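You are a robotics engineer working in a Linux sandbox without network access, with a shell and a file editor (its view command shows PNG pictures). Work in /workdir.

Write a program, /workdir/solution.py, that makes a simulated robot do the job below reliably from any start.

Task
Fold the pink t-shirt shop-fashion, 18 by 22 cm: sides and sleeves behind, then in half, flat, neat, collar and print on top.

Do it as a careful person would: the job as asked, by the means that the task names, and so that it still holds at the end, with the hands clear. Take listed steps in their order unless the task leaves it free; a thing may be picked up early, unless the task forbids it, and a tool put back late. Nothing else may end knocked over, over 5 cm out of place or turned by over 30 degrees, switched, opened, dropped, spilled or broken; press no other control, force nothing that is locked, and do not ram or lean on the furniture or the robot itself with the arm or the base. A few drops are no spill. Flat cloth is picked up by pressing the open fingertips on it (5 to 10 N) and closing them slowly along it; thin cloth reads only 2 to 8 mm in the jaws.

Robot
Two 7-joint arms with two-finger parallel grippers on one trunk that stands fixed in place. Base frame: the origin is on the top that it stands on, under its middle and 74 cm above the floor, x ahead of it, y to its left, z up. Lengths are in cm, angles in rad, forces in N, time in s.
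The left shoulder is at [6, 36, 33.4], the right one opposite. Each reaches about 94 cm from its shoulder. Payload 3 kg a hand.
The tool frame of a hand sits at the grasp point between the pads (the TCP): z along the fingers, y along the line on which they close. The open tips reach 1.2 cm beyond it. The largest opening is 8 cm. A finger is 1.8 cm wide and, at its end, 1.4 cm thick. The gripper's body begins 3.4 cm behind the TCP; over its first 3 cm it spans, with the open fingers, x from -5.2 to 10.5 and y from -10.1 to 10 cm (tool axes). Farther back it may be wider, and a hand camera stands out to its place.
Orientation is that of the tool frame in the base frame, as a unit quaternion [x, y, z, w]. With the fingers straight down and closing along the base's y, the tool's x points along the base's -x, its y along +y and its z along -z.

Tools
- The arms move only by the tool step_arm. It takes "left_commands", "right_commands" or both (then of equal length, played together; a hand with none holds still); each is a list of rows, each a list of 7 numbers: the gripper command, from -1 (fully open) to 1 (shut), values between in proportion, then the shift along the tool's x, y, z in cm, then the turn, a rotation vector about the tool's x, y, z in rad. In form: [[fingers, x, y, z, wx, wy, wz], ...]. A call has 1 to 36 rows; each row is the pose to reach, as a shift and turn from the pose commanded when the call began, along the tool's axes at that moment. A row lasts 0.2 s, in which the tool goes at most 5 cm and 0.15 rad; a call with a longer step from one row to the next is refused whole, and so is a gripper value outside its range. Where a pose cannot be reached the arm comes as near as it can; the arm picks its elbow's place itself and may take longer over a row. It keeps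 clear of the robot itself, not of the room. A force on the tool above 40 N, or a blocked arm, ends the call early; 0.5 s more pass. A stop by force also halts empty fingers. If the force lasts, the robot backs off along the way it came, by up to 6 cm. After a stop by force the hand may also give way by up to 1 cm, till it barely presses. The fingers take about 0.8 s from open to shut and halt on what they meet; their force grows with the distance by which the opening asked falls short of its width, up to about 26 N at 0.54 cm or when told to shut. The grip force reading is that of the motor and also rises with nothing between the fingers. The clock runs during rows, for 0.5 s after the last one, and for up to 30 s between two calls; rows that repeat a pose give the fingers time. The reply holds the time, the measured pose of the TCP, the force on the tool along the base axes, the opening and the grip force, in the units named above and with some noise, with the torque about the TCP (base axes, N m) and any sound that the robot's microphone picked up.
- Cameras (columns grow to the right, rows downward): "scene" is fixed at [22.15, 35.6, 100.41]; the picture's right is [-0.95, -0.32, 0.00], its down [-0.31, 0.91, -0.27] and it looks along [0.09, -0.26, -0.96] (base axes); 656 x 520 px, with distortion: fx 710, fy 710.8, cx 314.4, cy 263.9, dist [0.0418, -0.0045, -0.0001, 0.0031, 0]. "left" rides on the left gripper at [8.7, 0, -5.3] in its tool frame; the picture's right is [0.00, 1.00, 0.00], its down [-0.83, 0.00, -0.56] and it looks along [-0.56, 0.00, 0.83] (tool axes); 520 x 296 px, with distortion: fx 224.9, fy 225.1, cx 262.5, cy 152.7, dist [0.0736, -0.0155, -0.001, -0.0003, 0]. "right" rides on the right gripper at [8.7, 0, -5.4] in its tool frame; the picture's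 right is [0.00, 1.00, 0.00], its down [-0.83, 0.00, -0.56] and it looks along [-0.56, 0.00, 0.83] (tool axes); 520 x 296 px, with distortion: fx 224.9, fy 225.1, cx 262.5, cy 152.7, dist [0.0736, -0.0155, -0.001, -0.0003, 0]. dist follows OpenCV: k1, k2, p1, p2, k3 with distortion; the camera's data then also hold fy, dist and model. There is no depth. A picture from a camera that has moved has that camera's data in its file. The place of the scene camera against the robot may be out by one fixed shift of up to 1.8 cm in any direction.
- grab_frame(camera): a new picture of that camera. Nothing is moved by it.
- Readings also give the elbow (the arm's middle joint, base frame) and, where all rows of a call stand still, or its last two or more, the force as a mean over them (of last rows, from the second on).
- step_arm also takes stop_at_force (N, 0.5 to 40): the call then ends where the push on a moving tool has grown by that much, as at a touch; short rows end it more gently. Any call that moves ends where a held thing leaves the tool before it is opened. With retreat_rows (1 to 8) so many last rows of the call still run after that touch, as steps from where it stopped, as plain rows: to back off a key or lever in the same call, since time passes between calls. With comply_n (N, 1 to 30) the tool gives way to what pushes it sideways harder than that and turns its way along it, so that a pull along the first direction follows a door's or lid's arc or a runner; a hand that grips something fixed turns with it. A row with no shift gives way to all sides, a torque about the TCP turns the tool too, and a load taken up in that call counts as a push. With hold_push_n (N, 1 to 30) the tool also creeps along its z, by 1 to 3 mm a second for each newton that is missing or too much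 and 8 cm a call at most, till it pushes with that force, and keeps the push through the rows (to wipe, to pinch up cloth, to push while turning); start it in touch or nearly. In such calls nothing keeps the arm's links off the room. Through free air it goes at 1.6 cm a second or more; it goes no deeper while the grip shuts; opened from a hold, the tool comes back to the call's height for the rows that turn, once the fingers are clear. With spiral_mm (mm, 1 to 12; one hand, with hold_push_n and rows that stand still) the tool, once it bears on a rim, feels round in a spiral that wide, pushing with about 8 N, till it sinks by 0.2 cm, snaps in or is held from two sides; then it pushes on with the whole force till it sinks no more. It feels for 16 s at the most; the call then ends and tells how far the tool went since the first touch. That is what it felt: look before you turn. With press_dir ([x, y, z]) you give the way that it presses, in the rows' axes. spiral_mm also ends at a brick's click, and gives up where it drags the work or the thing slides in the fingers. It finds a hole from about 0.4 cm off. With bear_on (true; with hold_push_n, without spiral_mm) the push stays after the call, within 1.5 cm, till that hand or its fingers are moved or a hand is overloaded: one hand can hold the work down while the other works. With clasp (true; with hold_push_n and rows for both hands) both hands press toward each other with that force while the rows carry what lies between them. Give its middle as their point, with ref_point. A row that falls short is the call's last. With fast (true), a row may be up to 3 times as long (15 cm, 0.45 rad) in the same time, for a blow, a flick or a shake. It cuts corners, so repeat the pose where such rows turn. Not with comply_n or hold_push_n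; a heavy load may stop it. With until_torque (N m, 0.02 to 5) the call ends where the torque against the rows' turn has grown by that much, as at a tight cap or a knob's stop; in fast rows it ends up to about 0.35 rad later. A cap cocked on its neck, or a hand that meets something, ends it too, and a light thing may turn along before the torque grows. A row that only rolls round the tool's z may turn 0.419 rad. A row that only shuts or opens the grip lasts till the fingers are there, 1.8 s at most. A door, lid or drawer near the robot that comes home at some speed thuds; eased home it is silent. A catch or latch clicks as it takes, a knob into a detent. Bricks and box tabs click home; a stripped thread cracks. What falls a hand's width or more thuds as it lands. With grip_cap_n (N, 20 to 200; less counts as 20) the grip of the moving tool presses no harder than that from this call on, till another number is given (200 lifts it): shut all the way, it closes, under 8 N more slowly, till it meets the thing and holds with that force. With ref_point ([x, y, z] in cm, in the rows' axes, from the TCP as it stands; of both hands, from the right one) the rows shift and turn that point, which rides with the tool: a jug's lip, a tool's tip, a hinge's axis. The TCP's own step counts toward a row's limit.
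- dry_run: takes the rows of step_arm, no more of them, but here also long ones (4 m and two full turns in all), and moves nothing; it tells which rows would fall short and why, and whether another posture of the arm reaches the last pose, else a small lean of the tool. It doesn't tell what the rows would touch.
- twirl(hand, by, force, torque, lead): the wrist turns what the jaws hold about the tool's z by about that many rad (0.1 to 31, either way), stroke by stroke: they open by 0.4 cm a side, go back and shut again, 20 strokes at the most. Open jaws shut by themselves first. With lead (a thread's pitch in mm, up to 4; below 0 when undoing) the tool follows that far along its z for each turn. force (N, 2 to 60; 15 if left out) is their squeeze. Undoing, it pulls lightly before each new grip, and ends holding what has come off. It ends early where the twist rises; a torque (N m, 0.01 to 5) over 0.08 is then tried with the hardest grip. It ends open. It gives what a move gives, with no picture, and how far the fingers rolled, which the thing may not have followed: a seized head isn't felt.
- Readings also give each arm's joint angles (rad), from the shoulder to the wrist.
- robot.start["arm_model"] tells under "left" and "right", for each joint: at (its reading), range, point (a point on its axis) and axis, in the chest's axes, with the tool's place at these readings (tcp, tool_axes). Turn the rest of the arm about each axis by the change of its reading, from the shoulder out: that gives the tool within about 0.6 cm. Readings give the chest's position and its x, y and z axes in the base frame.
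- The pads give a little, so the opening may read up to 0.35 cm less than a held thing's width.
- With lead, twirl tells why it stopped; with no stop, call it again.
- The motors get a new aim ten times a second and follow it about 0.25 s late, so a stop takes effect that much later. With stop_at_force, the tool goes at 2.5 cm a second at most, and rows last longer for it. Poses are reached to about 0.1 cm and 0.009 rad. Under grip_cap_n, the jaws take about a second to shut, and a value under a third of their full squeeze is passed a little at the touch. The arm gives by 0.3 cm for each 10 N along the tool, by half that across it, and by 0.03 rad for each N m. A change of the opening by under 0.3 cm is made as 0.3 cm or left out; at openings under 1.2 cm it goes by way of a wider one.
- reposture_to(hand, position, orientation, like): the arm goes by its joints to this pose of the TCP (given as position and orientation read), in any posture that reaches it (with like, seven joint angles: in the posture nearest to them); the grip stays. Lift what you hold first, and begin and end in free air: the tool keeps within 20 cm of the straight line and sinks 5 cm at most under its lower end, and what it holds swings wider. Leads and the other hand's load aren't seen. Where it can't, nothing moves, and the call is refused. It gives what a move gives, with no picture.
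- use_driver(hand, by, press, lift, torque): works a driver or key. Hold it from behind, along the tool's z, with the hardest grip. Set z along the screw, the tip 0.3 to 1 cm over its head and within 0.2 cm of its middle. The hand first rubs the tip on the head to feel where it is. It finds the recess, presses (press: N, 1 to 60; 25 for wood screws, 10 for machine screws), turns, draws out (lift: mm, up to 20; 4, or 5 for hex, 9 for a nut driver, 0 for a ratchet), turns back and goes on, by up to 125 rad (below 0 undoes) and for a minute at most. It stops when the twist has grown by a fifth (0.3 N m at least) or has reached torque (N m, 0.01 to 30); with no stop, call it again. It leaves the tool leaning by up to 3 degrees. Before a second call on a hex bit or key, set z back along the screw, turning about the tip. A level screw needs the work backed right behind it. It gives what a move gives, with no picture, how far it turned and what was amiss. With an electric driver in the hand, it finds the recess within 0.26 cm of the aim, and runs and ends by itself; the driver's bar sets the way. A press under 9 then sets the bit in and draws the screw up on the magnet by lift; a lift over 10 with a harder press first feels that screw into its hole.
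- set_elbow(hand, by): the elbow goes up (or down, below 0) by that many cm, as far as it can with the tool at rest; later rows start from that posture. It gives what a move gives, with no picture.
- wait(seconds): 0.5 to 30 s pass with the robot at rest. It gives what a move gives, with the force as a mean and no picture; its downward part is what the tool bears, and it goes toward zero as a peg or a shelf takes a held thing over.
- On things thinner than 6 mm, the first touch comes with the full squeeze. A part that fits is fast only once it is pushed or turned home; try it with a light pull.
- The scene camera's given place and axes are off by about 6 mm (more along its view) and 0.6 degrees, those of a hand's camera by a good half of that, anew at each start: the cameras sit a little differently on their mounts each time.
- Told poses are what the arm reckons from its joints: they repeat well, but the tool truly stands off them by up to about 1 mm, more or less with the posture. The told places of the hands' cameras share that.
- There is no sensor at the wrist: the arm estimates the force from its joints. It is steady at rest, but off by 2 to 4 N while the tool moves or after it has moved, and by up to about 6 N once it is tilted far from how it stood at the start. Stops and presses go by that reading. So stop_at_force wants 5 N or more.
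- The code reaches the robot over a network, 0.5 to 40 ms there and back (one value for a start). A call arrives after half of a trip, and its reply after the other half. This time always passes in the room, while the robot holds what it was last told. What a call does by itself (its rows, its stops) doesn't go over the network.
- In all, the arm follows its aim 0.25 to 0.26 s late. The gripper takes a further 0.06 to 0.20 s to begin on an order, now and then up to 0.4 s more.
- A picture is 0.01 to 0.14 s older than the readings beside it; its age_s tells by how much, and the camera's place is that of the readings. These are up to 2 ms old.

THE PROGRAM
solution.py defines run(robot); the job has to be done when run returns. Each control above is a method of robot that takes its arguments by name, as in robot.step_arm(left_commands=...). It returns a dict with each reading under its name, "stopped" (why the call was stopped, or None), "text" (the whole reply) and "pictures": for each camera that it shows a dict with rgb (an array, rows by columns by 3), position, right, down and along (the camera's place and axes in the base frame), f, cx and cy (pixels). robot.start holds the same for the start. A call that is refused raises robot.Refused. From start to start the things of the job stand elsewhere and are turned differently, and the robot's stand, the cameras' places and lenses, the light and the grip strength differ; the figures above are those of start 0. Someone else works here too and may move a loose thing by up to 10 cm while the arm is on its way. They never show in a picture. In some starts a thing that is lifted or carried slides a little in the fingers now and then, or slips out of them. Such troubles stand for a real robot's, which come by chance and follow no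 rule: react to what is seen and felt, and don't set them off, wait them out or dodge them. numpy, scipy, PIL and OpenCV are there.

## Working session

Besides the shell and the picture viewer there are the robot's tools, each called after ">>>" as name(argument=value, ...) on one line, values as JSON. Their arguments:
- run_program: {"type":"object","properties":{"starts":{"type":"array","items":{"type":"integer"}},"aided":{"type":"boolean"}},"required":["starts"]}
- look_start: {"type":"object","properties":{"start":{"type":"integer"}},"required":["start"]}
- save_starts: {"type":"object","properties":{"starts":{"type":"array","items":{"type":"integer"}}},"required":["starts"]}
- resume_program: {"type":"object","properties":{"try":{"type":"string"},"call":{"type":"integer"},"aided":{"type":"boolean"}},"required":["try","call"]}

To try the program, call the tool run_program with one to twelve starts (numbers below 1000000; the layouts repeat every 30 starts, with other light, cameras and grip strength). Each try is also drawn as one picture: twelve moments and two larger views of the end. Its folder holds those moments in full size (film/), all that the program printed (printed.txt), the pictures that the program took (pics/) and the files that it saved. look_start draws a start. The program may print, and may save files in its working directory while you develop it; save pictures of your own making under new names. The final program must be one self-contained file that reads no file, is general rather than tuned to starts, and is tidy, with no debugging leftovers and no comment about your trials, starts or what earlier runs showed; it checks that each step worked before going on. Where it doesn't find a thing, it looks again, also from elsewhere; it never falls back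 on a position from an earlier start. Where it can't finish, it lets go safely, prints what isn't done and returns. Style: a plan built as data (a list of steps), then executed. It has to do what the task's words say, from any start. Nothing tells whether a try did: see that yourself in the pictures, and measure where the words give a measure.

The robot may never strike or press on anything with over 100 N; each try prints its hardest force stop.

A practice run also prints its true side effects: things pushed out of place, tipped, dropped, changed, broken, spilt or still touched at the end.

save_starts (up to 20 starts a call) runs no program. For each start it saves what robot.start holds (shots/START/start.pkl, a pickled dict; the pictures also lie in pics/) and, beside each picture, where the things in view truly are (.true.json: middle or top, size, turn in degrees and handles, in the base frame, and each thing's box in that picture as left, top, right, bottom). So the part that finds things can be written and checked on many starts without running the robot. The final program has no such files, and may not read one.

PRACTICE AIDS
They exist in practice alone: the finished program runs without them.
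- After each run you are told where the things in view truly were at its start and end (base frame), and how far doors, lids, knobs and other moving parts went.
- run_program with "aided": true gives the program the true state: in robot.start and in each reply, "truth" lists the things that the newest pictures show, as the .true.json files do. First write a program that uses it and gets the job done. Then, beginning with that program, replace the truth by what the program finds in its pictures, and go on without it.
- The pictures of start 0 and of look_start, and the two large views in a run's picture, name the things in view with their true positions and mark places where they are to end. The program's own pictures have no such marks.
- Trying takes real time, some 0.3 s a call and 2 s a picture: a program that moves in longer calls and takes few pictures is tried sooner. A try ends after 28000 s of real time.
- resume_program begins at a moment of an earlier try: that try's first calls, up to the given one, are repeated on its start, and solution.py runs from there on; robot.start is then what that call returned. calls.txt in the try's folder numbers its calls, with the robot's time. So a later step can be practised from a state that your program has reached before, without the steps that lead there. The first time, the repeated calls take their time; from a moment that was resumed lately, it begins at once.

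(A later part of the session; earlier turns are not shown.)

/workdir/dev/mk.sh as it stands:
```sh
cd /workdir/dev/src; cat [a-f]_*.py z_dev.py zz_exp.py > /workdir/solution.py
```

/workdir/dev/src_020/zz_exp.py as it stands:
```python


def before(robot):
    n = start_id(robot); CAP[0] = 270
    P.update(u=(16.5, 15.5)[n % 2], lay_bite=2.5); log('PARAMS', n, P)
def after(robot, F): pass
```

```bash
cd /workdir/dev; cat src/e_skills.py
```

```text
# ---------------------------------------------------------------- handling the shirt

PINCH_JAWS, SCOOP = 3.8, 5.0
HANG_X, HANG_Y = 45.0, 28.0
FAR_APART = 43.0
TOP_VIEW_POSTURE = [0.55, -0.25, 0.0, 1.9, 0.2, 1.85, 0.5]
SIDE_VIEW_POSTURE = [0.55, 0.1, 0.1, 2.0, 1.25, 0.85, -1.8]
P = dict(u=15, lay_bite=2.6, arc=0, bite=3.0, half_bite=3.4, scoop=5, lean=35, line=8.6)


@dataclass
class Grip:
    """A pinch: the inner finger is set on the cloth and stays there, the outer one sweeps up to it."""
    middle: np.ndarray
    outward: np.ndarray
    yaw: float
    pitch: float = 0.0
    jaws: float = PINCH_JAWS

    @classmethod
    def at_edge(cls, edge, outward, bite, yaw):
        """A pinch square to an edge, with whichever of its two yaws is nearer to the given one."""
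        return cls(edge + (PINCH_JAWS / 2 - bite) * outward, outward, yaw + (heading(outward) - yaw) % 180 - 90)

    @property
    def point(self):
        return self.middle - self.jaws / 2 * self.outward

    def roll(self, degrees):
        """The roll that lowers the outer finger by an angle."""
        return -degrees * np.sign(self.outward @ direction(self.yaw + 90))

    def pose(self, height, jaws=OPEN):
        return aim((*self.middle, height), self.yaw, self.pitch, jaws, self.roll(SCOOP))

    def widened(self, by):
        """This pinch with the inner finger, and so the hand, further in."""
        return replace(self, middle=self.middle - by / 2 * self.outward, jaws=self.jaws + by)

    def stances(self, hand, wall):
        """This pinch with the hand turned and tipped in the ways that leave it room, the best first."""
        rated = []
        for turn, pitch in product(range(-90, 91, 10), (15, 8, 0, -10, -20, -30)):
            grip = replace(self, outward=direction(heading(self.outward) + turn), yaw=self.yaw + turn, pitch=pitch)
            rated.append((abs(turn) / 30 + abs(pitch) / 25 + 3 * cramp(hand, grip.pose(1.5), wall), grip))
        return [grip for _, grip in sorted(rated, key=lambda pair: pair[0])[:6]]


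class Folder:
    """The robot at its table, with what it last saw there."""

    def __init__(self, robot):
        self.rig = Rig(robot)
        self.tables, self.pictures, self.view = {}, {}, None
        self.ways_in = cycle((0, -90, 90, 40, -130, -40, 130))

    # ---- looking

    def look(self):
        """Look down on the table with both hands; look to the sides too if the shirt isn't there."""
        rig = self.rig
        for y in (0, 18, -18):
            poses = {h: camera_aim((35, y + 14.5 * SIDE[h], 57), 0, 11) for h in HANDS}
            rig.move({h: aim((None, None, max(rig.at(h)[2], 20))) for h in HANDS},
                     {h: own_side(h, rig.pose(h)) for h in HANDS}, poses)
            for hand in HANDS:
                rig.straighten(hand, poses[hand], TOP_VIEW_POSTURE)
            rig.reach(poses)
            pictures = self.pictures = {h: rig.picture(h) for h in HANDS}
            if not self.tables:
                self.tables = {h: table_tint(pictures[h]) for h in HANDS}
                rig.wall = min(wall_in(pictures[h], self.tables[h]) for h in HANDS)
            self.view = View(pictures, self.tables)
            if self.view.area > 120:
                return
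        raise Trouble("the shirt is not to be seen")

    def close_view(self, hand):
        return View({hand: self.rig.picture(hand)}, self.tables)

    # ---- taking hold and letting go

    def approach(self, wanted, height, square):
        """Bring the hands over the grips, in the best stances that the arms can take; returns these."""
        for stances in zip(*([grip] if square else grip.stances(h, self.rig.wall) for h, grip in wanted.items())):
            grips = dict(zip(wanted, stances))
            above, near = ({h: backed_off(h, g.pose(height), d) for h, g in grips.items()} for d in (20, 11))
            legs = [{h: own_side(h, pose) for h, pose in above.items()}, above, near]
            if self.rig.can(*legs, {h: g.pose(height) for h, g in grips.items()}):
                self.rig.reach(*legs)
                return grips
        raise Trouble("the arms cannot get at the shirt")

    def pinch(self, wanted, height=2.2, square=False):
        """Pinch the cloth up from the table, after a close look at each place; returns the grips taken."""
        rig, grips = self.rig, self.approach(wanted, height, square)
        for h, grip in grips.items():
            shift = self.view.shift_to(self.close_view(h), grip.middle)
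            if shift is None:
                raise Trouble("the shirt does not lie where it was seen")
            room = rig.wall - 0.5 - front_of(grip.pose(height))
            grip.middle = grip.middle + np.minimum(shift, (room, np.inf))
        rig.reach({h: g.pose(height + 1.5, g.jaws) for h, g in grips.items()},
                  {h: g.pose(height, g.jaws) for h, g in grips.items()})
        self.press(grips)
        closed = {h: aim((*g.point, None), jaws=SHUT) for h, g in grips.items()}
        try:
            rig.move({h: aim((*g.point + 0.7 * g.outward, None), jaws=1.4) for h, g in grips.items()} | {"rows": 4},
                     closed, closed, hold_push_n=7)
        except Trouble:
            rig.move({h: aim((None, None, rig.at(h)[2] + 0.2), jaws=SHUT) for h in grips} | {"rows": 4})
        self.check_hold(*grips)
        return grips

    def press(self, hands):
        """Sink until the fingertips bear on the cloth."""
        for _ in range(5):
            before = {h: self.rig.at(h)[2] for h in hands}
            self.rig.move({h: aim() for h in hands} | {"rows": 5}, hold_push_n=8)
            if all(self.rig.at(h)[2] < 1.62 or self.rig.at(h)[2] > before[h] - 0.15 for h in hands):
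                return

    def check_hold(self, *hands):
        for hand in hands:
            if not self.rig.holds(hand):
                raise Trouble(f"the {hand} hand has no cloth")

    def release(self, hands=HANDS, wipe=(0, 0)):
        """Open, wipe the edge that was held out flat, and rise."""
        rig = self.rig
        ends = {h: np.r_[rig.pose(h)[:6], 3.5] + (*wipe, 0, 0, 0, 0, 0) for h in hands}
        rig.move({h: aim(jaws=3.5) for h in hands}, ends | {"speed": 1.2},
                 {h: end + (0, 0, 4, 0, 0, 0, 0) for h, end in ends.items()} | {"speed": 2},
                 {h: backed_off(h, end, 18) for h, end in ends.items()})

    def let_go(self):
        """Put down whatever is held, in the middle of the table, and raise the hands."""
        rig = self.rig
        holders = [h for h in HANDS if rig.holds(h) and rig.at(h)[2] > 20]
        idle = [h for h in HANDS if h not in holders]
        if idle:
            rig.move({h: aim(jaws=OPEN) for h in idle},
                     {h: aim((None, None, max(rig.at(h)[2], 30))) for h in idle},
                     {h: aim((48, 32 * SIDE[h], 36), 0, 0) for h in idle})
        if holders:
            rig.move({h: aim((46, 14 * SIDE[h] * (len(holders) - 1), 42), 0, 0) for h in holders},
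                     {h: aim((32, None, 8)) for h in holders})
            self.release(holders)

    # ---- untangling

    def first_hold(self):
        """A hand, a place on the rim and its outward way; if the shoulders show, a sleeve that brings the print down."""
        yoke = self.yoke()
        if yoke:
            sides = self.left_and_right(yoke)[::1 if self.turns_face_down(yoke) else -1]
            hand, side = max(zip(HANDS, sides), key=lambda hold: SIDE[hold[0]] * yoke.sleeve_tip(hold[1])[1])
            return hand, yoke.sleeve_tip(side), yoke.way((side, 0))
        outward = direction(next(self.ways_in))
        edge = self.view.outermost(outward)
        return "left" if edge[1] > 0 else "right", edge, outward

    def lift_heap(self):
        """Pinch the shirt at its rim, where front and back come up together; returns the hand that has it."""
        rig, (hand, edge, outward) = self.rig, self.first_hold()
        other = OTHER[hand]
        rig.move({other: aim((48, 32 * SIDE[other], 36), 20 * SIDE[hand], 10)})
        self.pinch({hand: Grip.at_edge(edge, outward, 3.2, heading(edge - BASE[hand]))}, height=2.8)
        rig.move({hand: backed_off(hand, rig.pose(hand), 12)},
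                 {hand: aim((HANG_X, HANG_Y * SIDE[hand], 38), -30 * SIDE[hand], 10)},
                 {hand: self.hanging_aim(hand), "ease": True})
        self.check_hold(hand)
        return hand

    @staticmethod
    def hanging_aim(hand):
        return aim((HANG_X, HANG_Y * SIDE[hand], 75), -40 * SIDE[hand], 45)

    def lowest_corner(self, hand):
        """The lowest corner of the shirt that the other hand holds up, from two pictures."""
        rig, plumb, side = self.rig, self.rig.at(OTHER[hand]), SIDE[hand]
        origins, rays = [], []

        def view(ahead, z, tilt):
            return {hand: camera_aim((plumb[0] + ahead, plumb[1] + 29 * side, z), -90 * side, tilt)}

        pose = view(8, 38, 86)
        rig.straighten(hand, pose[hand], SIDE_VIEW_POSTURE)
        for rest in (6, 0):
            rig.move(pose, pose | {"rows": rest})
            picture = rig.picture(hand)
            origins.append(np.array(picture["position"]))
            rays.append(low_tips(picture, self.tables[hand]))
            if not rays[-1]:
                return None
            pose = view(-4, np.clip(39 + 32 * rays[0][0][2], 26, 42), 90)
        crossings = [crossing(origins, (a, b)) for a in rays[0] for b in rays[1] if b[2] < rays[1][0][2] + 0.03]
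        corners = [(p[2] + 2 * gap, p) for p, gap in crossings
                   if gap < 1.3 and np.linalg.norm((p - plumb)[:2]) < 12 and 18 < p[2] < plumb[2] - 18]
        return min(corners, key=lambda c: c[0])[1] if corners else None

    def span(self):
        return np.linalg.norm(self.rig.at("left") - self.rig.at("right"))

    def catch_lowest_corner(self, hand):
        """Take the hanging shirt's lowest corner; the holder turns it if it is not found or missed."""
        rig, holder, side = self.rig, OTHER[hand], SIDE[hand]
        for turn, thickest in ((40, 0.33), (-80, 0.33), (60, 0.45), (-40, 0.45), (0, 1.0)):
            corner = self.lowest_corner(hand)
            self.check_hold(holder)
            if corner is not None:
                grip = corner + (0, -0.4 * side, 1.8)
                away = aim(grip + (0, 9 * side, 0), -90 * side, 87, 6.5)
                rig.move({hand: away}, {hand: aim(grip), "speed": 3}, {hand: aim(jaws=SHUT)}, {hand: aim()})
                if rig.holds(hand, 0.1) and not (self.span() > FAR_APART and rig.holds(hand, thickest)):
                    return
                rig.move({hand: aim(jaws=OPEN)}, {hand: away})
            rig.move({holder: aim(yaw=rig.yaw[holder] + turn * side), "ease": True})
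        raise Trouble("the hanging shirt's corner could not be caught")

    def hand_over(self, hand):
        """The other hand lets go, and this one holds the shirt up."""
        rig, other, side = self.rig, OTHER[hand], SIDE[hand]
        rig.reach({hand: aim((HANG_X, -2 * side, 54), -75 * side, 50),
                   other: aim((HANG_X, -HANG_Y * side, 60), 45 * side, 20)})
        self.check_hold(hand)
        rig.reach({other: aim(jaws=OPEN)},
                  {other: aim((48, -34 * side, 60)), hand: aim((HANG_X, 8 * side, 68), -55 * side, 45)},
                  {other: aim((50, -22 * side, 42), 70 * side, 40), hand: self.hanging_aim(hand), "ease": True})
        self.check_hold(hand)

    def spread(self):
        """Pass the shirt from corner to corner till two far ones are held, then lay it out."""
        rig = self.rig
        hand = OTHER[self.lift_heap()]
        self.catch_lowest_corner(hand)
        for _ in range(3):
            if self.span() > FAR_APART:
                break
            self.hand_over(hand)
            hand = OTHER[hand]
            self.catch_lowest_corner(hand)
        half, far = self.span() / 2 + 1.75, min(rig.wall - 9, 60)

        def both(back, z, yaw, pitch):
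            return {h: aim((max(far - back, 25), SIDE[h] * half, z), -SIDE[h] * yaw, pitch) for h in HANDS}

        rig.move(both(13, 44, 50, 30), both(13, 39, 20, 20) | {"rows": 5})
        self.check_hold(*HANDS)
        rig.move(both(0, 39, 15, 20), both(5, 31, 15, 15), both(16, 25, 20, -5), both(26, 14, 30, -22), both(32, 2.8, 40, -34))
        self.release()

    # ---- laying flat

    def yoke(self):
        """The line of the shoulders, if it lies open."""
        if self.view.area > 600:
            fit = self.view.fit(*YOKES, collar_far=False)
            return fit if fit.error < 0.9 else None

    @staticmethod
    def left_and_right(yoke):
        """The shirt's two sides, first the one whose shoulder lies on the robot's left."""
        return sorted((1, -1), key=lambda side: -heading(yoke.place(mark("seam", side))))

    def turns_face_down(self, yoke):
        """Whether the print will face away from the robot once each hand has lifted the shoulder on its side."""
        return bool((self.left_and_right(yoke)[0] == 1) == (self.view.print_area() < 5))

    def lay_flat(self):
        """Lift the shirt by its shoulders and draw it down on its face, the collar away from the robot."""
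        rig, yoke, bite = self.rig, self.yoke(), P['lay_bite']
        edges = [yoke.edge((P['u'] * side, (P['u'] - 5.4) / 2), (side, -2)) for side in self.left_and_right(yoke)]
        ahead = heading(edges[0] - edges[1]) - 90
        grips = self.pinch({h: Grip.at_edge(edge, yoke.way((0, -1)), bite, ahead - 90 * SIDE[h])
                            for h, edge in zip(HANDS, edges)})
        half = np.linalg.norm(grips["left"].point - grips["right"].point) / 2 + 0.4
        stub = (P['u'] - 5.4) / 2 + bite
        hanging, last = LENGTH - stub, min(rig.wall - 8.2, 65) - stub
        first = max(last - hanging - 5, 14)

        def both(x, z, tip):
            return {h: aim((x, SIDE[h] * half, z), -90 * SIDE[h], 0, roll=SIDE[h] * tip) for h in HANDS}

        ready = both(first + 13, hanging + 6, -20)
        rig.move({h: backed_off(h, rig.pose(h), 7) for h in HANDS}, ready, ready | {"rows": 6})
        self.check_hold(*HANDS)
        landing = [both(first + 0.3 * (last - first), 0.82 * hanging + 1, -25), both(first + 0.72 * (last - first), 0.48 * hanging, -12)] if P['arc'] else []
        rig.move(both(first, hanging + 4, -35), *landing, both(last, 3, 0))
        self.check_hold(*HANDS)
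        self.release(wipe=(3, 0))

    # ---- folding

    def fold_side(self, outline, side):
        """Turn one side and its sleeve over onto the back."""
        rig, fit = self.rig, self.view.fit(outline)
        outward, far, near = fit.way((side, 0)), *HANDS[::side]
        edges = {far: fit.sleeve_tip(side), near: fit.edge(mark("corner", side) - (0, 2.2), (side, 0))}
        grips = self.pinch({h: Grip.at_edge(edge, outward, P['bite'], 0) for h, edge in edges.items()})
        radius = {h: (g.point - fit.place((0, 0))) @ outward - P['line'] - 0.4 for h, g in grips.items()}
        legs = []
        for share in np.linspace(0, 1, 11)[1:]:
            cos, sin = direction(180 * share)
            legs.append({h: aim((*g.point - radius[h] * (1 - cos) * outward,
                                 1.8 + share * (0.8 + radius[h] / 12) + 0.8 * radius[h] * sin)) for h, g in grips.items()})
        rig.move(*legs)
        self.check_hold(*HANDS)
        self.release(wipe=-2 * outward)

    def fold_in_half(self):
        """Take the strip by its shoulders and turn the collar's half over onto the hem's."""
        rig, fit = self.rig, self.view.fit(STRIP)
        middle, down, left = fit.place((0, LENGTH / 2)), fit.way((0, 1)), fit.way((1, 0))
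        lanes = {h: middle + 7 * SIDE[h] * left for h in HANDS}
        tops = {h: lane - self.view.reach(lane, -down, 0.8) * down for h, lane in lanes.items()}
        wanted = {h: Grip.at_edge(tops[h], -down, P['half_bite'], heading(-down) - 90 * SIDE[h]) for h in HANDS}
        wider = np.clip(2 * (max(front_of(g.pose(0)) for g in wanted.values()) + 0.6 - rig.wall), 0, 4)
        grips, bite = self.pinch({h: g.widened(wider) for h, g in wanted.items()}, square=True), P['half_bite'] + wider
        start = np.mean([g.point for g in grips.values()], axis=0)

        def both(centre, z, lean=0):
            return {h: aim((*g.point - start + centre, z), None, 0, roll=g.roll(-lean))
                    for h, g in grips.items()} | {"speed": 3}

        over = start + 13 * down
        lift = np.clip(34 - 0.7 * fit.place((0, LENGTH))[0], 19, 24)
        rig.move(both(start, lift), both(start + 6 * down, 18), both(over, 15))
        self.check_hold(*HANDS)
        close = View({h: rig.picture(h) for h in HANDS}, self.tables, 1.2)
        hem = over + close.reach(over, down, 6) * down
        hem = hem + (close.reach(hem - 4 * down, left, 2) - close.reach(hem - 4 * down, -left, 2)) / 2 * left
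        end = hem - (bite - 1.2) * down
        lean = np.clip(4 * (end[0] - 17), 0, P['lean'])
        rig.move(both(end - 3 * down, 9, lean / 2), both(end, 4.5, lean))
        self.check_hold(*HANDS)
        self.release(wipe=(bite - 0.4) * down)

    # ---- judging what is seen

    def is_spread(self):
        yoke = self.yoke()
        return bool(yoke) and self.turns_face_down(yoke)

    def lies_like(self, outline, tolerance):
        """Whether the shirt lies on its face in that outline, the collar away from the robot."""
        fit = self.view.fit(outline)
        return fit.error < tolerance and fit.way((0, -1))[0] > 0.94 and self.view.print_area() < 5

    def is_folded(self):
        packet = View(self.pictures, self.tables, 2.0)
        width, length = packet.box()
        return (abs(width - FOLDED_WIDTH) < 2.5 and abs(length - FOLDED_LENGTH) < 2.5
                and packet.area > 0.85 * width * length and packet.print_area() > 15)
```

```bash
cd /workdir/dev; cat src/f_plan.py src/z_dev.py src/zz_exp.py; cat t2.py
```

```text
# ---------------------------------------------------------------- the plan

@dataclass
class Step:
    name: str
    act: Callable
    worked: Callable
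    tries: int = 3


PLAN = [
    Step("spread the shirt out", Folder.spread, Folder.is_spread),
    Step("lay it flat on its face", Folder.lay_flat, lambda f: f.lies_like(WHOLE, 1.3)),
    Step("fold the left side behind", lambda f: f.fold_side(WHOLE, 1), lambda f: f.lies_like(ONE_SIDE_IN, 1.4)),
    Step("fold the right side behind", lambda f: f.fold_side(ONE_SIDE_IN, -1), lambda f: f.lies_like(STRIP, 1.2)),
    Step("fold it in half", Folder.fold_in_half, Folder.is_folded),
]
MOST_STEPS = 45


def attempt(folder, step=None):
    """Try a step, and end with empty hands and a new view of the shirt; False if there is none to be had."""
    troubled = False
    for _ in range(4):
        try:
            if troubled:
                folder.let_go()
            elif step:
                step.act(folder)
            folder.look()
            return True
        except Trouble as why:
            print(f"{step.name if step else 'look for the shirt'}: {why}")
            troubled = True
    return False


def run(robot):
    """Work through the plan; after each step, go on from the last one whose result is there to be seen."""
    folder, done, failures = Folder(robot), 0, Counter()
    seen = attempt(folder)
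    for _ in range(MOST_STEPS):
        if not seen or done == len(PLAN):
            break
        tried, step = done, PLAN[done]
        seen = attempt(folder, step)
        done = next((k + 1 for k in range(tried, -1, -1) if seen and PLAN[k].worked(folder)), 0)
        if done <= tried:
            failures[tried] += 1
            if failures[tried] % step.tries == 0:
                done = 0
    print("Not done: " + ", ".join(step.name for step in PLAN[done:]) if PLAN[done:] else "The shirt is folded.")


# ======== development hooks
import pickle, time, traceback
LOG = open('log.txt', 'a', buffering=1); T0 = time.time(); N = [0, 0]; TRUTH = [None]
_print = print
def log(*a): _print(*a, file=LOG)
def r1(x): return np.round(np.array(x, float), 1).tolist()
_move = Rig.move
def move(self, *legs, **o):
    import sys
    f = sys._getframe(1); name = f.f_code.co_name if f.f_code.co_name != 'reach' else f.f_back.f_code.co_name
    try: _move(self, *legs, **o)
    finally:
        l = self.reading
        log(f"[{name}] t={l['time_s']} real={time.time()-T0:.0f} {str(l['stopped'])[:90] if l['stopped'] else ''} {'REACH' if 'out of reach' in l['text'] else ''}",
            *[f"| {h[0]} {r1(self.pose(h)[:6])} F{l[h+'_force']} o{l[h+'_opening']} g{l[h+'_grasp_force']} q{r1(l[h+'_joint angles'])} E{r1(l[h+'_elbow'])}" for h in HANDS])
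        if 'out of reach' in l['text']: log('   ', *[x[:260] for x in l['text'].split('\n') if 'out of reach' in x])
Rig.move = move
LASTPIC = {}
def picture(self, hand):
    import sys
    r = self.robot.grab_frame(camera=hand); p = {**r['pictures'][hand], 'open': self.jaws[hand] == OPEN}; LASTPIC[hand] = p
    t = ([t for t in r.get('truth', []) if 'shirt' in t['name']] + [None])[0]; TRUTH[0] = t or TRUTH[0]
    f = sys._getframe(1); f = f.f_back if f.f_code.co_name.startswith('<') else f
    pickle.dump({hand: p, 'truth': t}, open(f'snap_{N[0]:03d}_{f.f_code.co_name}.pkl', 'wb')); N[0] += 1
    return p
Rig.picture = picture
def overlay(view, pics, fit=None, pts=()):
    acc, ws = 0, 1e-6
    for p in pics:
        rgb, shown = from_above(p, .5); w = (shown * np.exp(-np.sum((GRID - p['position'][:2]) ** 2, -1) / 12 ** 2) * 1e4 + shown * 1e-3)[..., None]
        acc = acc + w * rgb; ws = ws + w
    im = np.ascontiguousarray((acc / ws).astype(np.uint8))
    px = lambda p: tuple(np.round((np.array(p[:2]) - ORIGIN) * PER_CM).astype(int)[::-1].tolist())
    for x in range(10, 80, 10):
        for y in range(-60, 70, 10): cv2.circle(im, px((x, y)), 1, (0, 0, 255), -1)
    if fit:
        for p in fit.place(fit.own[::2]): im[tuple(np.clip(px(p)[::-1], 0, np.array(im.shape[:2]) - 1))] = (0, 255, 0)
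    for p in pts: cv2.circle(im, px(p), 2, (0, 255, 255), 1)
    return np.ascontiguousarray(im[::-1, ::-1])
def note(F, name):
    t = TRUTH[0]; V = F.view
    fits = [V.fit(*YOKES, collar_far=False), V.fit(WHOLE), V.fit(ONE_SIDE_IN), V.fit(STRIP)]; fit = min(fits[1:], key=lambda f: f.error)
    if fit.error > 2: fit = fits[0] if fits[0].error < 2 else None
    tb = t and r1(np.sort(cv2.minAreaRect(np.array(t['corners'], np.float32)[:, :2].copy())[1]))
    log('LOOK', name, 'area', round(V.area), 'box', r1(V.box()), 'print', round(V.print_area(), 1), 'wall', F.rig.wall, 'fits', [round(float(f.error), 2) for f in fits],
        t and ('TRUE', tb, t['own_corners'], t['neck'], t['lies_open'], t['top_z']))
    im = overlay(F.view, LASTPIC.values(), fit, t['own_corners'] + [t['neck']] if t else ())
    cv2.putText(im, f"{name} {fit.error if fit else 0:.2f} A{F.view.area:.0f} z{t and t['top_z']}", (130, 14), 0, .45, (255, 255, 255), 1)
    cv2.imwrite(f'top_{N[1]:02d}_{name}.png', im[:, :, ::-1]); N[1] += 1
_lc = Folder.lowest_corner
def lowest_corner(self, hand):
    c = _lc(self, hand); log('corner', c is not None and r1(c), TRUTH[0] and TRUTH[0]['own_corners']); return c
Folder.lowest_corner = lowest_corner
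_sh = View.shift_to
def shift_to(self, later, p):
    s = _sh(self, later, p); log('shift', r1(p), s); return s
View.shift_to = shift_to
IDS = {(39, 56, 34, 56, 5, 35): 0, (46, 48, 36, 55, 9, 30): 1, (37, 45, 31, 55, 10, 36): 2, (45, 50, 34, 48, 0, 35): 3, (38, 48, 31, 56, 6, 34): 4, (42, 53, 36, 48, 3, 26): 5, (42, 54, 29, 54, 1, 27): 6, (40, 55, 34, 56, 10, 30): 7, (37, 46, 29, 54, 6, 29): 8, (46, 49, 32, 52, 0, 36): 9, (45, 52, 33, 55, 8, 36): 10, (44, 52, 36, 56, 5, 32): 11, (40, 56, 30, 53, 9, 26): 12, (43, 54, 35, 55, 2, 29): 13, (40, 44, 27, 61, 10, 27): 14, (41, 53, 29, 56, 7, 35): 15, (46, 49, 31, 55, 4, 33): 16, (40, 54, 29, 61, 10, 27): 17, (39, 53, 28, 59, 7, 26): 18, (34, 45, 32, 53, 9, 35): 19, (46, 49, 33, 54, 7, 33): 20, (38, 49, 31, 56, 5, 32): 21, (41, 48, 30, 54, 11, 27): 22, (45, 53, 35, 56, 7, 32): 23, (40, 53, 33, 55, 5, 27): 24, (32, 50, 32, 55, 8, 28): 25, (35, 42, 31, 48, 2, 26): 26, (44, 47, 36, 48, 3, 29): 27, (35, 42, 32, 65, 5, 29): 28, (46, 49, 32, 57, 1, 27): 29, (41, 43, 36, 56, 7, 33): 30, (43, 54, 30, 56, 9, 35): 31, (42, 48, 34, 56, 5, 34): 32, (39, 54, 28, 56, 6, 35): 33, (46, 52, 35, 58, 9, 33): 34, (38, 55, 25, 54, 5, 35): 35, (39, 49, 28, 49, 0, 34): 36, (44, 48, 36, 62, 8, 30): 37, (44, 51, 34, 49, 1, 31): 38, (41, 51, 36, 54, 1, 35): 39}
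def start_id(robot):
    p = np.r_[robot.start['left_position'], robot.start['right_position']]
    return IDS[min(IDS, key=lambda k: np.linalg.norm(p - k))]
_ch = Folder.check_hold
def check_hold(self, *hands):
    import sys
    name = sys._getframe(1).f_code.co_name
    if name in ('fold_side', 'fold_in_half', 'pinch'):
        for h in hands:
            r = self.rig.robot.grab_frame(camera=h); cv2.imwrite(f"hold_{self.rig.reading['time_s']:05.1f}_{name}_{h}.jpg", r['pictures'][h]['rgb'][:, :, ::-1])
    _ch(self, *hands)
Folder.check_hold = check_hold
_can = Rig.can
def can(self, *legs):
    ok = _can(self, *legs); log('can', ok, *[(h[0], r1(legs[-1][h][:5])) for h in legs[-1]]); return ok
Rig.can = can
NAMES = dict(zip([s.name for s in PLAN], ['spread', 'lay', 'side1', 'side2', 'half'])); HIST = []; CAP = [1e9]; KEEP = []
class Cap(Exception): pass
def portrait(F):
    m = F.view.middle; rig = F.rig; view, pictures = F.view, F.pictures
    rig.move({'right': aim((48, -30, 40), 0, 0), 'left': camera_aim((max(m[0], 34), m[1] + 17, 26), -90, 38)})
    cv2.imwrite(f'end_{N[1]:02d}.png', rig.picture('left')['rgb'][:, :, ::-1])
    rig.move({'left': aim((38, 22, 40), 0, 0)})
def print(*a):
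    log('TROUBLE' if ': ' in a[0] else 'SAY', *a)
    if ': ' in a[0]: HIST.append('!')
_attempt = attempt
def attempt(folder, step=None):
    KEEP[:] = [folder]; t = folder.rig.reading['time_s']
    if t > CAP[0] or step is PLAN[0] and t > CAP[0] - 110: raise Cap
    ok = _attempt(folder, step); name = NAMES[step.name] if step else 'start'
    if ok: note(folder, name)
    if step: HIST.append(name)
    if ok and name == 'half' and folder.view.area < 560:
        pv = View(folder.pictures, folder.tables, 2.0); log('PACKET', r1(pv.box()), round(pv.area / np.prod(pv.box()), 3), round(pv.print_area(), 1)); portrait(folder)
    return ok
_run = run
def run(robot):
    try:
        before(robot)
        try: _run(robot)
        except Cap: HIST.append('CAP')
        after(robot, KEEP[0])
    except Exception as e: log('CRASH', traceback.format_exc()); _print('CRASH', repr(e)[:80])
    _print(*HIST)


def before(robot):
    n = start_id(robot); CAP[0] = 290
    P.update(u=16.5, lay_bite=2.5, arc=n % 2); log('PARAMS', n, P)
def after(robot, F): pass
exec(open('/workdir/dev/fake.py').read())
G={}; exec(open('/workdir/solution.py').read(),G)
pk=lambda f:{k:v for k,v in pickle.load(open(f,'rb')).items()}
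G['View'].shift_to=lambda *a:np.zeros(2)
for st,ks in ((5,(1,3,4,5,6)),(11,(1,2,3,4,5))):
    R=Fake(st,check=True); fs=sorted(glob.glob(f'../runs/013_start{st}/snap_*_look.pkl'))
    R.dry_run=lambda **k:{'text':'ok'}; R.reposture_to=lambda **k:R.r
    F=G['Folder'](R)
    for i,k in enumerate(ks):
        c={**pk(fs[2*k]),**pk(fs[2*k+1])}; R.grab_frame=lambda camera:{'pictures':c}
        F.look(); G['note'](F,'x'); print(st,i,[bool(s.worked(F)) for s in G['PLAN']])
        if i<4: G['PLAN'][i+1].act(F)
    F.lift_heap()
```

```bash
cd /workdir/dev; cat src/c_shape.py src/d_vision.py
```

```text
# ---------------------------------------------------------------- the shirt's outline

# The flat shirt: u runs across it from the middle, v down from the top of the collar.
MARKS = {"nape": (0.0, 1.6), "collar": (2.8, 1.3), "neck": (5.4, 0.0), "seam": (14.8, 4.7), "arm": (18.5, 6.8),
         "tip": (24.7, 10.3), "cuff": (19.5, 18.9), "pit": (16.1, 17.6), "corner": (16.1, 44.0),
         "fold_top": (FOLDED_WIDTH / 2, 1.8), "fold_foot": (FOLDED_WIDTH / 2, 44.0)}
LENGTH = MARKS["corner"][1]


def mark(name, side=1):
    return np.array(MARKS[name]) * (side, 1)


def marks(names, side):
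    return [mark(name, side) for name in names.split()]


def evenly(line, step=1.0):
    """Points at even steps along a line, and the normals to its right."""
    line = np.array(line, float)
    run = np.r_[0, np.cumsum(np.linalg.norm(np.diff(line, axis=0), axis=1))]
    points = np.stack([np.interp(np.arange(0, run[-1], step), run, line[:, k]) for k in (0, 1)], 1)
    along = np.gradient(points, axis=0)
    return points, along[:, ::-1] * (1, -1) / np.linalg.norm(along, axis=1, keepdims=True).clip(1e-9)


def stretch_of(names, other_names, side=1):
    """A stretch of the outline, counter-clockwise: down one side to the hem's middle or up to the nape, and on."""
    line = marks(names, side) + marks(other_names, -side)
    first, second = line[0] - (0, 22), line[1] - (0, 22)
    return line if first[0] * second[1] > first[1] * second[0] else line[::-1]


WHOLE = stretch_of("nape collar neck seam tip cuff pit corner", "corner pit cuff tip seam neck collar nape")
ONE_SIDE_IN = stretch_of("nape collar neck fold_top fold_foot", "corner pit cuff tip seam neck collar nape")
STRIP = stretch_of("nape collar neck fold_top fold_foot", "fold_foot fold_top neck collar nape")
YOKES = [stretch_of("cuff tip seam neck collar nape", "collar neck seam arm", side) for side in (1, -1)]


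def rigid(a, b, weights):
    """The turn and shift that bring points a nearest to points b."""
    mean_a, mean_b = weights @ a / weights.sum(), weights @ b / weights.sum()
    cov = (weights[:, None] * (a - mean_a)).T @ (b - mean_b)
    cos, sin = direction(heading((np.trace(cov), cov[0, 1] - cov[1, 0])))
    turn = np.array([[cos, -sin], [sin, cos]])
    return turn, mean_b - turn @ mean_a


class Fit:
    """A stretch of the shirt's outline, laid on the rim that is seen where it fits best."""

    def __init__(self, stretch, rim, normals, collar_far):
        self.own, self.own_normals = evenly(stretch)
        self.rim, self.normals = rim, normals
        self.tree = cKDTree(np.c_[rim, 1.5 * normals])
        starts = []
        for first in range(0, len(rim), 2):
            seen = rim[(first + 2 * np.arange(len(self.own))) % len(rim)]
            turn, shift = rigid(self.own, seen, np.ones(len(seen)))
            misfit = np.linalg.norm(self.own @ turn.T + shift - seen, axis=1).mean()
            starts.append((misfit + 100 * (collar_far and turn[0, 1] > -0.5), first, turn, shift))
        tries = [self.settle(turn, shift) for _, _, turn, shift in sorted(starts)[:24]]
        self.error, self.turn, self.shift = min(tries, key=lambda t: t[0])

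    def settle(self, turn, shift):
        for _ in range(12):
            gaps, nearest = self.tree.query(np.c_[self.own @ turn.T + shift, 1.5 * self.own_normals @ turn.T])
            turn, shift = rigid(self.own, self.rim[nearest], 1 / np.maximum(gaps, 0.8))
        return np.sqrt(np.mean(gaps ** 2)), turn, shift

    def place(self, point):
        """Where a point of the flat shirt would lie on the table."""
        return np.asarray(point, float) @ self.turn.T + self.shift

    def way(self, vector):
        return self.turn @ unit(vector)

    def edge(self, point, outward):
        """The point of the rim that matches a point on the shirt's edge."""
        return self.rim[self.tree.query(np.r_[self.place(point), 1.5 * self.way(outward)])[1]]

    def sleeve_tip(self, side):
        """The place to pinch a sleeve, by the point of the rim that juts out most near its upper corner."""
        gaps = np.linalg.norm(self.rim - self.place(mark("tip", side)), axis=1)
        jut = self.rim @ self.way((side, -0.25)) - 0.2 * gaps - 2 * np.maximum(gaps - 5, 0)
        return self.rim[np.argmax(jut)] + self.way((0, 1)) - 0.6 * self.way((side, 0))


# ---------------------------------------------------------------- seeing

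PER_CM = 4
ORIGIN = np.array([8.0, -66.0])
GRID = np.stack(np.meshgrid(np.arange(72 * PER_CM), np.arange(136 * PER_CM), indexing="ij"), -1) / PER_CM + ORIGIN


def lens(picture):
    matrix = [[picture["f"], 0, picture["cx"]], [0, picture.get("fy", picture["f"]), picture["cy"]], [0, 0, 1]]
    return np.array(matrix, float), np.array(picture.get("dist", np.zeros(5)), float)


def camera_axes(picture):
    return np.array([picture["right"], picture["down"], picture["along"]], float)


def pixels_of(picture, points):
    """Where points show in a picture; those far out of its view come out below zero."""
    local = (points - picture["position"]) @ camera_axes(picture).T
    x, y = np.moveaxis(local[..., :2] / np.maximum(local[..., 2:], 1e-3), -1, 0)
    matrix, (k1, k2, p1, p2, k3) = lens(picture)
    r = np.minimum(x * x + y * y, 3)
    gain = 1 + k1 * r + k2 * r ** 2 + k3 * r ** 3
    bent = np.stack([x * gain + 2 * p1 * x * y + p2 * (r + 2 * x * x),
                     y * gain + 2 * p2 * x * y + p1 * (r + 2 * y * y)], -1)
    return np.where(r[..., None] < 3, bent * np.diag(matrix)[:2] + matrix[:2, 2], -9)


def rays_of(picture, pixels):
    flat = cv2.undistortPoints(np.asarray(pixels, float).reshape(-1, 1, 2), *lens(picture))[:, 0]
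    rays = np.c_[flat, np.ones(len(flat))] @ camera_axes(picture)
    return rays / np.linalg.norm(rays, axis=1, keepdims=True)


def tint(rgb):
    """Redness and yellowness, which shade and brightness leave much as they are."""
    logs = np.log(cv2.GaussianBlur(rgb.astype(np.float32), (0, 0), 1.0) + 4)
    return logs[..., :2] - logs[..., 1:]


def from_above(picture, height):
    """A hand camera's picture laid on the table's grid, and the cells that it shows clear of the fingers."""
    pixels = pixels_of(picture, np.dstack([GRID, np.full(GRID.shape[:2], height)])).astype(np.float32)
    column, row = pixels[..., 0], pixels[..., 1]
    rows, columns = picture["rgb"].shape[:2]
    between_fingers = (np.abs(column - picture["cx"]) < 58) & (row < rows - 3) & picture.get("open", True)
    shown = (column > 2) & (column < columns - 3) & (row > 5) & ((row < picture["cy"] + 48) | between_fingers)
    return cv2.remap(picture["rgb"], column, row, cv2.INTER_CUBIC), shown


def largest_patch(mask):
    """The largest patch of a mask, tidied and with its holes filled."""
    mask = cv2.morphologyEx(mask.astype(np.uint8), cv2.MORPH_OPEN, np.ones((3, 3), np.uint8))
    mask = cv2.morphologyEx(mask, cv2.MORPH_CLOSE, np.ones((3, 3), np.uint8))
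    contours = cv2.findContours(mask, cv2.RETR_EXTERNAL, cv2.CHAIN_APPROX_NONE)[0]
    patch = np.zeros_like(mask)
    if contours:
        cv2.drawContours(patch, [max(contours, key=cv2.contourArea)], -1, 1, -1)
    return patch > 0


def is_pink(tints):
    """Pink, by tints that are measured against the table's."""
    red, yellow = tints[..., 0], tints[..., 1]
    return (red > 0.06) & (yellow < -0.07) & (red - yellow > 0.19)


def table_tint(picture):
    rgb, shown = from_above(picture, 0.0)
    tints = tint(rgb)[shown & (np.abs(GRID - (36, 0)) < (20, 44)).all(-1) & (rgb.min(-1) > 30)]
    return np.median(tints[tints[:, 1] > np.median(tints[:, 1]) - 0.02], axis=0)


def wall_in(picture, table):
    """The x of the wall, which stands just behind where the table's colour ends."""
    rgb, shown = from_above(picture, 0.0)
    tints = tint(rgb) - table
    ahead = shown & (np.abs(GRID[..., 1] - picture["position"][1]) < 10)
    grey = (tints[..., 1] < -0.1) & (tints[..., 0] < 0.03) & ahead
    ended = grey.sum(1) >= 0.5 * ahead.sum(1)
    xs = GRID[:, 0, 0]
    return xs[np.argmax((ended & (xs > 50)) | (xs == xs[-1]))] + 1.25


class View:
    """The shirt on the table, seen from above."""

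    def __init__(self, pictures, tables, height=0.5):
        total, weights = 0, 1e-6
        for hand, picture in pictures.items():
            rgb, shown = from_above(picture, height)
            weight = shown * np.exp(-np.sum((GRID - picture["position"][:2]) ** 2, -1) / 30 ** 2)
            total, weights = total + weight[..., None] * (tint(rgb) - tables[hand]), weights + weight
        self.tints, self.shown = total / weights[..., None], weights > 1e-5
        self.mask = largest_patch(is_pink(self.tints))
        self.area = self.mask.sum() / PER_CM ** 2
        self.depth = cv2.distanceTransform(self.mask.astype(np.uint8), cv2.DIST_L2, 5) / PER_CM

    @property
    def middle(self):
        return GRID[self.mask].mean(0)

    def outermost(self, way):
        """The middle of the cloth's last centimetre along one way, moved out to its rim."""
        cells = GRID[self.mask]
        ahead = cells @ way
        tip = cells[ahead > ahead.max() - 1].mean(0)
        return cells[np.argmin(np.linalg.norm(cells - tip - 0.5 * way, axis=1))]

    def box(self):
        """Width and length of the smallest rectangle round the cloth."""
        return np.sort(cv2.minAreaRect(GRID[self.mask].astype(np.float32))[1]) + 1 / PER_CM

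    def print_area(self):
        """How much shows of the print's dark red and teal."""
        inside = self.depth > 1.0
        red, yellow = (self.tints[inside] - np.median(self.tints[inside], axis=0)).T
        return np.sum((np.abs(red) > 0.15) & (yellow < 0.1)) / PER_CM ** 2

    def reach(self, start, way, half_width):
        """How far the cloth reaches from a place, over a band of lines along one way."""
        cells = GRID[self.mask] - start
        ahead, aside = cells @ way, cells @ direction(heading(way) + 90)
        lines = [ahead[np.abs(aside - u) < 0.3] for u in np.arange(-half_width, half_width + 0.1, 0.5)]
        ends = [line.max() for line in lines if len(line)]
        if not ends:
            raise Trouble("the shirt does not lie where it was seen")
        return np.percentile(ends, 70)

    def shift_to(self, later, point):
        """How far the cloth round a point lies off in a later view, or None if it is not there."""
        row, column = np.round((point - ORIGIN) * PER_CM).astype(int)
        half, reach = 6 * PER_CM, 3 * PER_CM

        def window(mask, size):
            return cv2.getRectSubPix(mask.astype(np.float32), (2 * size + 1,) * 2, (float(column), float(row)))

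        shown = window(later.shown, half)
        misfit = cv2.matchTemplate(window(self.mask, half + reach), window(later.mask, half), cv2.TM_SQDIFF,
                                   mask=shown) / max(shown.sum(), 1)
        shifts = (reach - np.moveaxis(np.indices(misfit.shape), 0, -1)) / PER_CM
        best = np.unravel_index(np.argmin(misfit + 0.01 * np.linalg.norm(shifts, axis=-1)), misfit.shape)
        return shifts[best] if misfit[best] < 0.15 and np.abs(shifts[best]).max() < 2.8 else None

    def fit(self, *stretches, collar_far=True):
        contour = max(cv2.findContours(self.mask.astype(np.uint8), cv2.RETR_EXTERNAL, cv2.CHAIN_APPROX_NONE)[0], key=len)
        ring = contour[::-1, 0, ::-1] / PER_CM + ORIGIN
        ring = sum(np.roll(ring, k, 0) for k in range(-2, 3)) / 5
        if cv2.contourArea(ring.astype(np.float32), oriented=True) < 0:
            ring = ring[::-1]
        rim, normals = evenly(ring, 0.5)
        return min((Fit(stretch, rim, normals, collar_far) for stretch in stretches), key=lambda fit: fit.error)


def low_tips(picture, table):
    """Rays to the tips that hang down from the shirt in a picture from the side, the lowest first."""
    tints = tint(picture["rgb"]) - table
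    pink = is_pink(tints) | (tints[..., 0] > 0.15) & (tints[..., 1] < 0.02)
    pink = cv2.morphologyEx(pink.astype(np.uint8), cv2.MORPH_OPEN, np.ones((3, 3), np.uint8))
    tips, span = [], 14
    for ring in cv2.findContours(pink, cv2.RETR_EXTERNAL, cv2.CHAIN_APPROX_NONE)[0]:
        if cv2.contourArea(ring) > 250:
            rays = rays_of(picture, ring)
            around = np.stack([np.roll(rays, k, 0) for k in range(-span, span + 1)], 1)
            for near in around[around[..., 2].argmin(1) == span]:
                tips.append(unit(near[near[:, 2] < near[span, 2] + 0.012].mean(0)))
    return sorted(tips, key=lambda ray: ray[2])


def crossing(origins, rays):
    """The point nearest to two rays, and the gap between them."""
    runs = np.linalg.lstsq(np.stack([rays[0], -rays[1]], 1), origins[1] - origins[0], rcond=None)[0]
    a, b = (origin + run * ray for origin, run, ray in zip(origins, runs, rays))
    return (a + b) / 2, np.linalg.norm(a - b)
```

```bash
cd /workdir/dev; sh mk.sh; python t2.py 2>&1 | tail -20; rm -f snap_* hold_* top_* end_*; cat sm.sh spr.py; ls /workdir/runs | tail -15
```

```text
5 0 [True, False, False, False, False]
5 1 [True, True, False, False, False]
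5 2 [False, False, True, False, False]
5 3 [False, False, False, True, False]
5 4 [False, False, False, False, True]
11 0 [True, False, False, False, False]
11 1 [True, True, False, False, False]
11 2 [False, False, True, False, False]
11 3 [False, False, False, True, False]
11 4 [False, False, False, False, True]
# sm.sh run [starts]: summary of looks
r=$1; shift; S="$@"; [ -z "$S" ] && S=$(ls -d /workdir/runs/${r}_start* | sed 's/.*start//' | sort -n)
for s in $S; do echo "== $s"; grep -h "^LOOK\|^TROUBLE\|^PROBE\|^PACKET\|^CRASH" /workdir/runs/${r}_start$s/log.txt | grep -v "LOOK start" | sed -E "s/, /,/g; s/wall [0-9.]+ //; s/\('TRUE',(\[[^]]*\]),\[\[.*\]\],\[[^]]*\],/ /; s/^LOOK //; s/area /A/; s/box //; s/print /p/; s/fits //; s/TROUBLE [^:]*:/ !/; s/\(the readings.*//" | cut -c1-110; done
import sys,re,glob,ast,numpy as np
run=sys.argv[1]; N=['hemA','hemB','slvA','slvB']
for d in sorted(glob.glob(f'../runs/{run}_start*'),key=lambda d:int(d.split('start')[-1])):
    out=[]; L=open(d+'/log.txt').read().split('\n'); on=False; last=None
    for l in L:
        if l.startswith('[lift_heap]') and not on: on=True; out.append('\n   ')
        if not on: continue
        m=re.findall(r'\| ([lr]) (\[.*?\]) F\[.*?\] o([\d.]+)',l)
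        if m: last={h:(np.array(eval(p)[:3]),float(o)) for h,p,o in m}
        if l.startswith('corner'):
            c,t=eval('('+l[7:].replace('] [[','], [[').replace('False ','False, ').replace('] None','], None')+')')
            if t is None: out.append('c?' if c is False else f'c z{c[2]:.0f}'); continue
            t=np.array(t); hold=max(last.values(),key=lambda v:v[0][2])[0]; k=np.linalg.norm(t-hold,axis=1); s=f'[hold {N[k.argmin()]}@{k.min():.0f} low {N[t[:,2].argmin()]} z{t[:,2].min():.0f}'
            if c is False: out.append(s+' none]')
            else: e=np.linalg.norm(t-c,axis=1); out.append(s+f' pick {N[e.argmin()]} e{e.min():.1f} z{c[2]:.0f}]')
        if l.startswith('[catch') and max(v[1] for v in last.values())<2: out.append('o%.2f'%min(last.values(),key=lambda v:v[0][2])[1])
        if l.startswith('TROUBLE'): out.append(l[:50])
        if l.startswith('LOOK'): on=False; out.append('=> '+' '.join(l.split()[1:4])+' '+re.search(r'print [\d.]+',l)[0]+(' y'+re.search(r'fits \[([\d.]+)',l)[1] if 'fits' in l else ''))
    print(d.split('start')[-1],*out)
020_start30
020_start5
020_start8
021_start0
021_start1
021_start10
021_start11
021_start18
021_start2
021_start3
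021_start4
021_start5
021_start7
021_start8
021_start9
```

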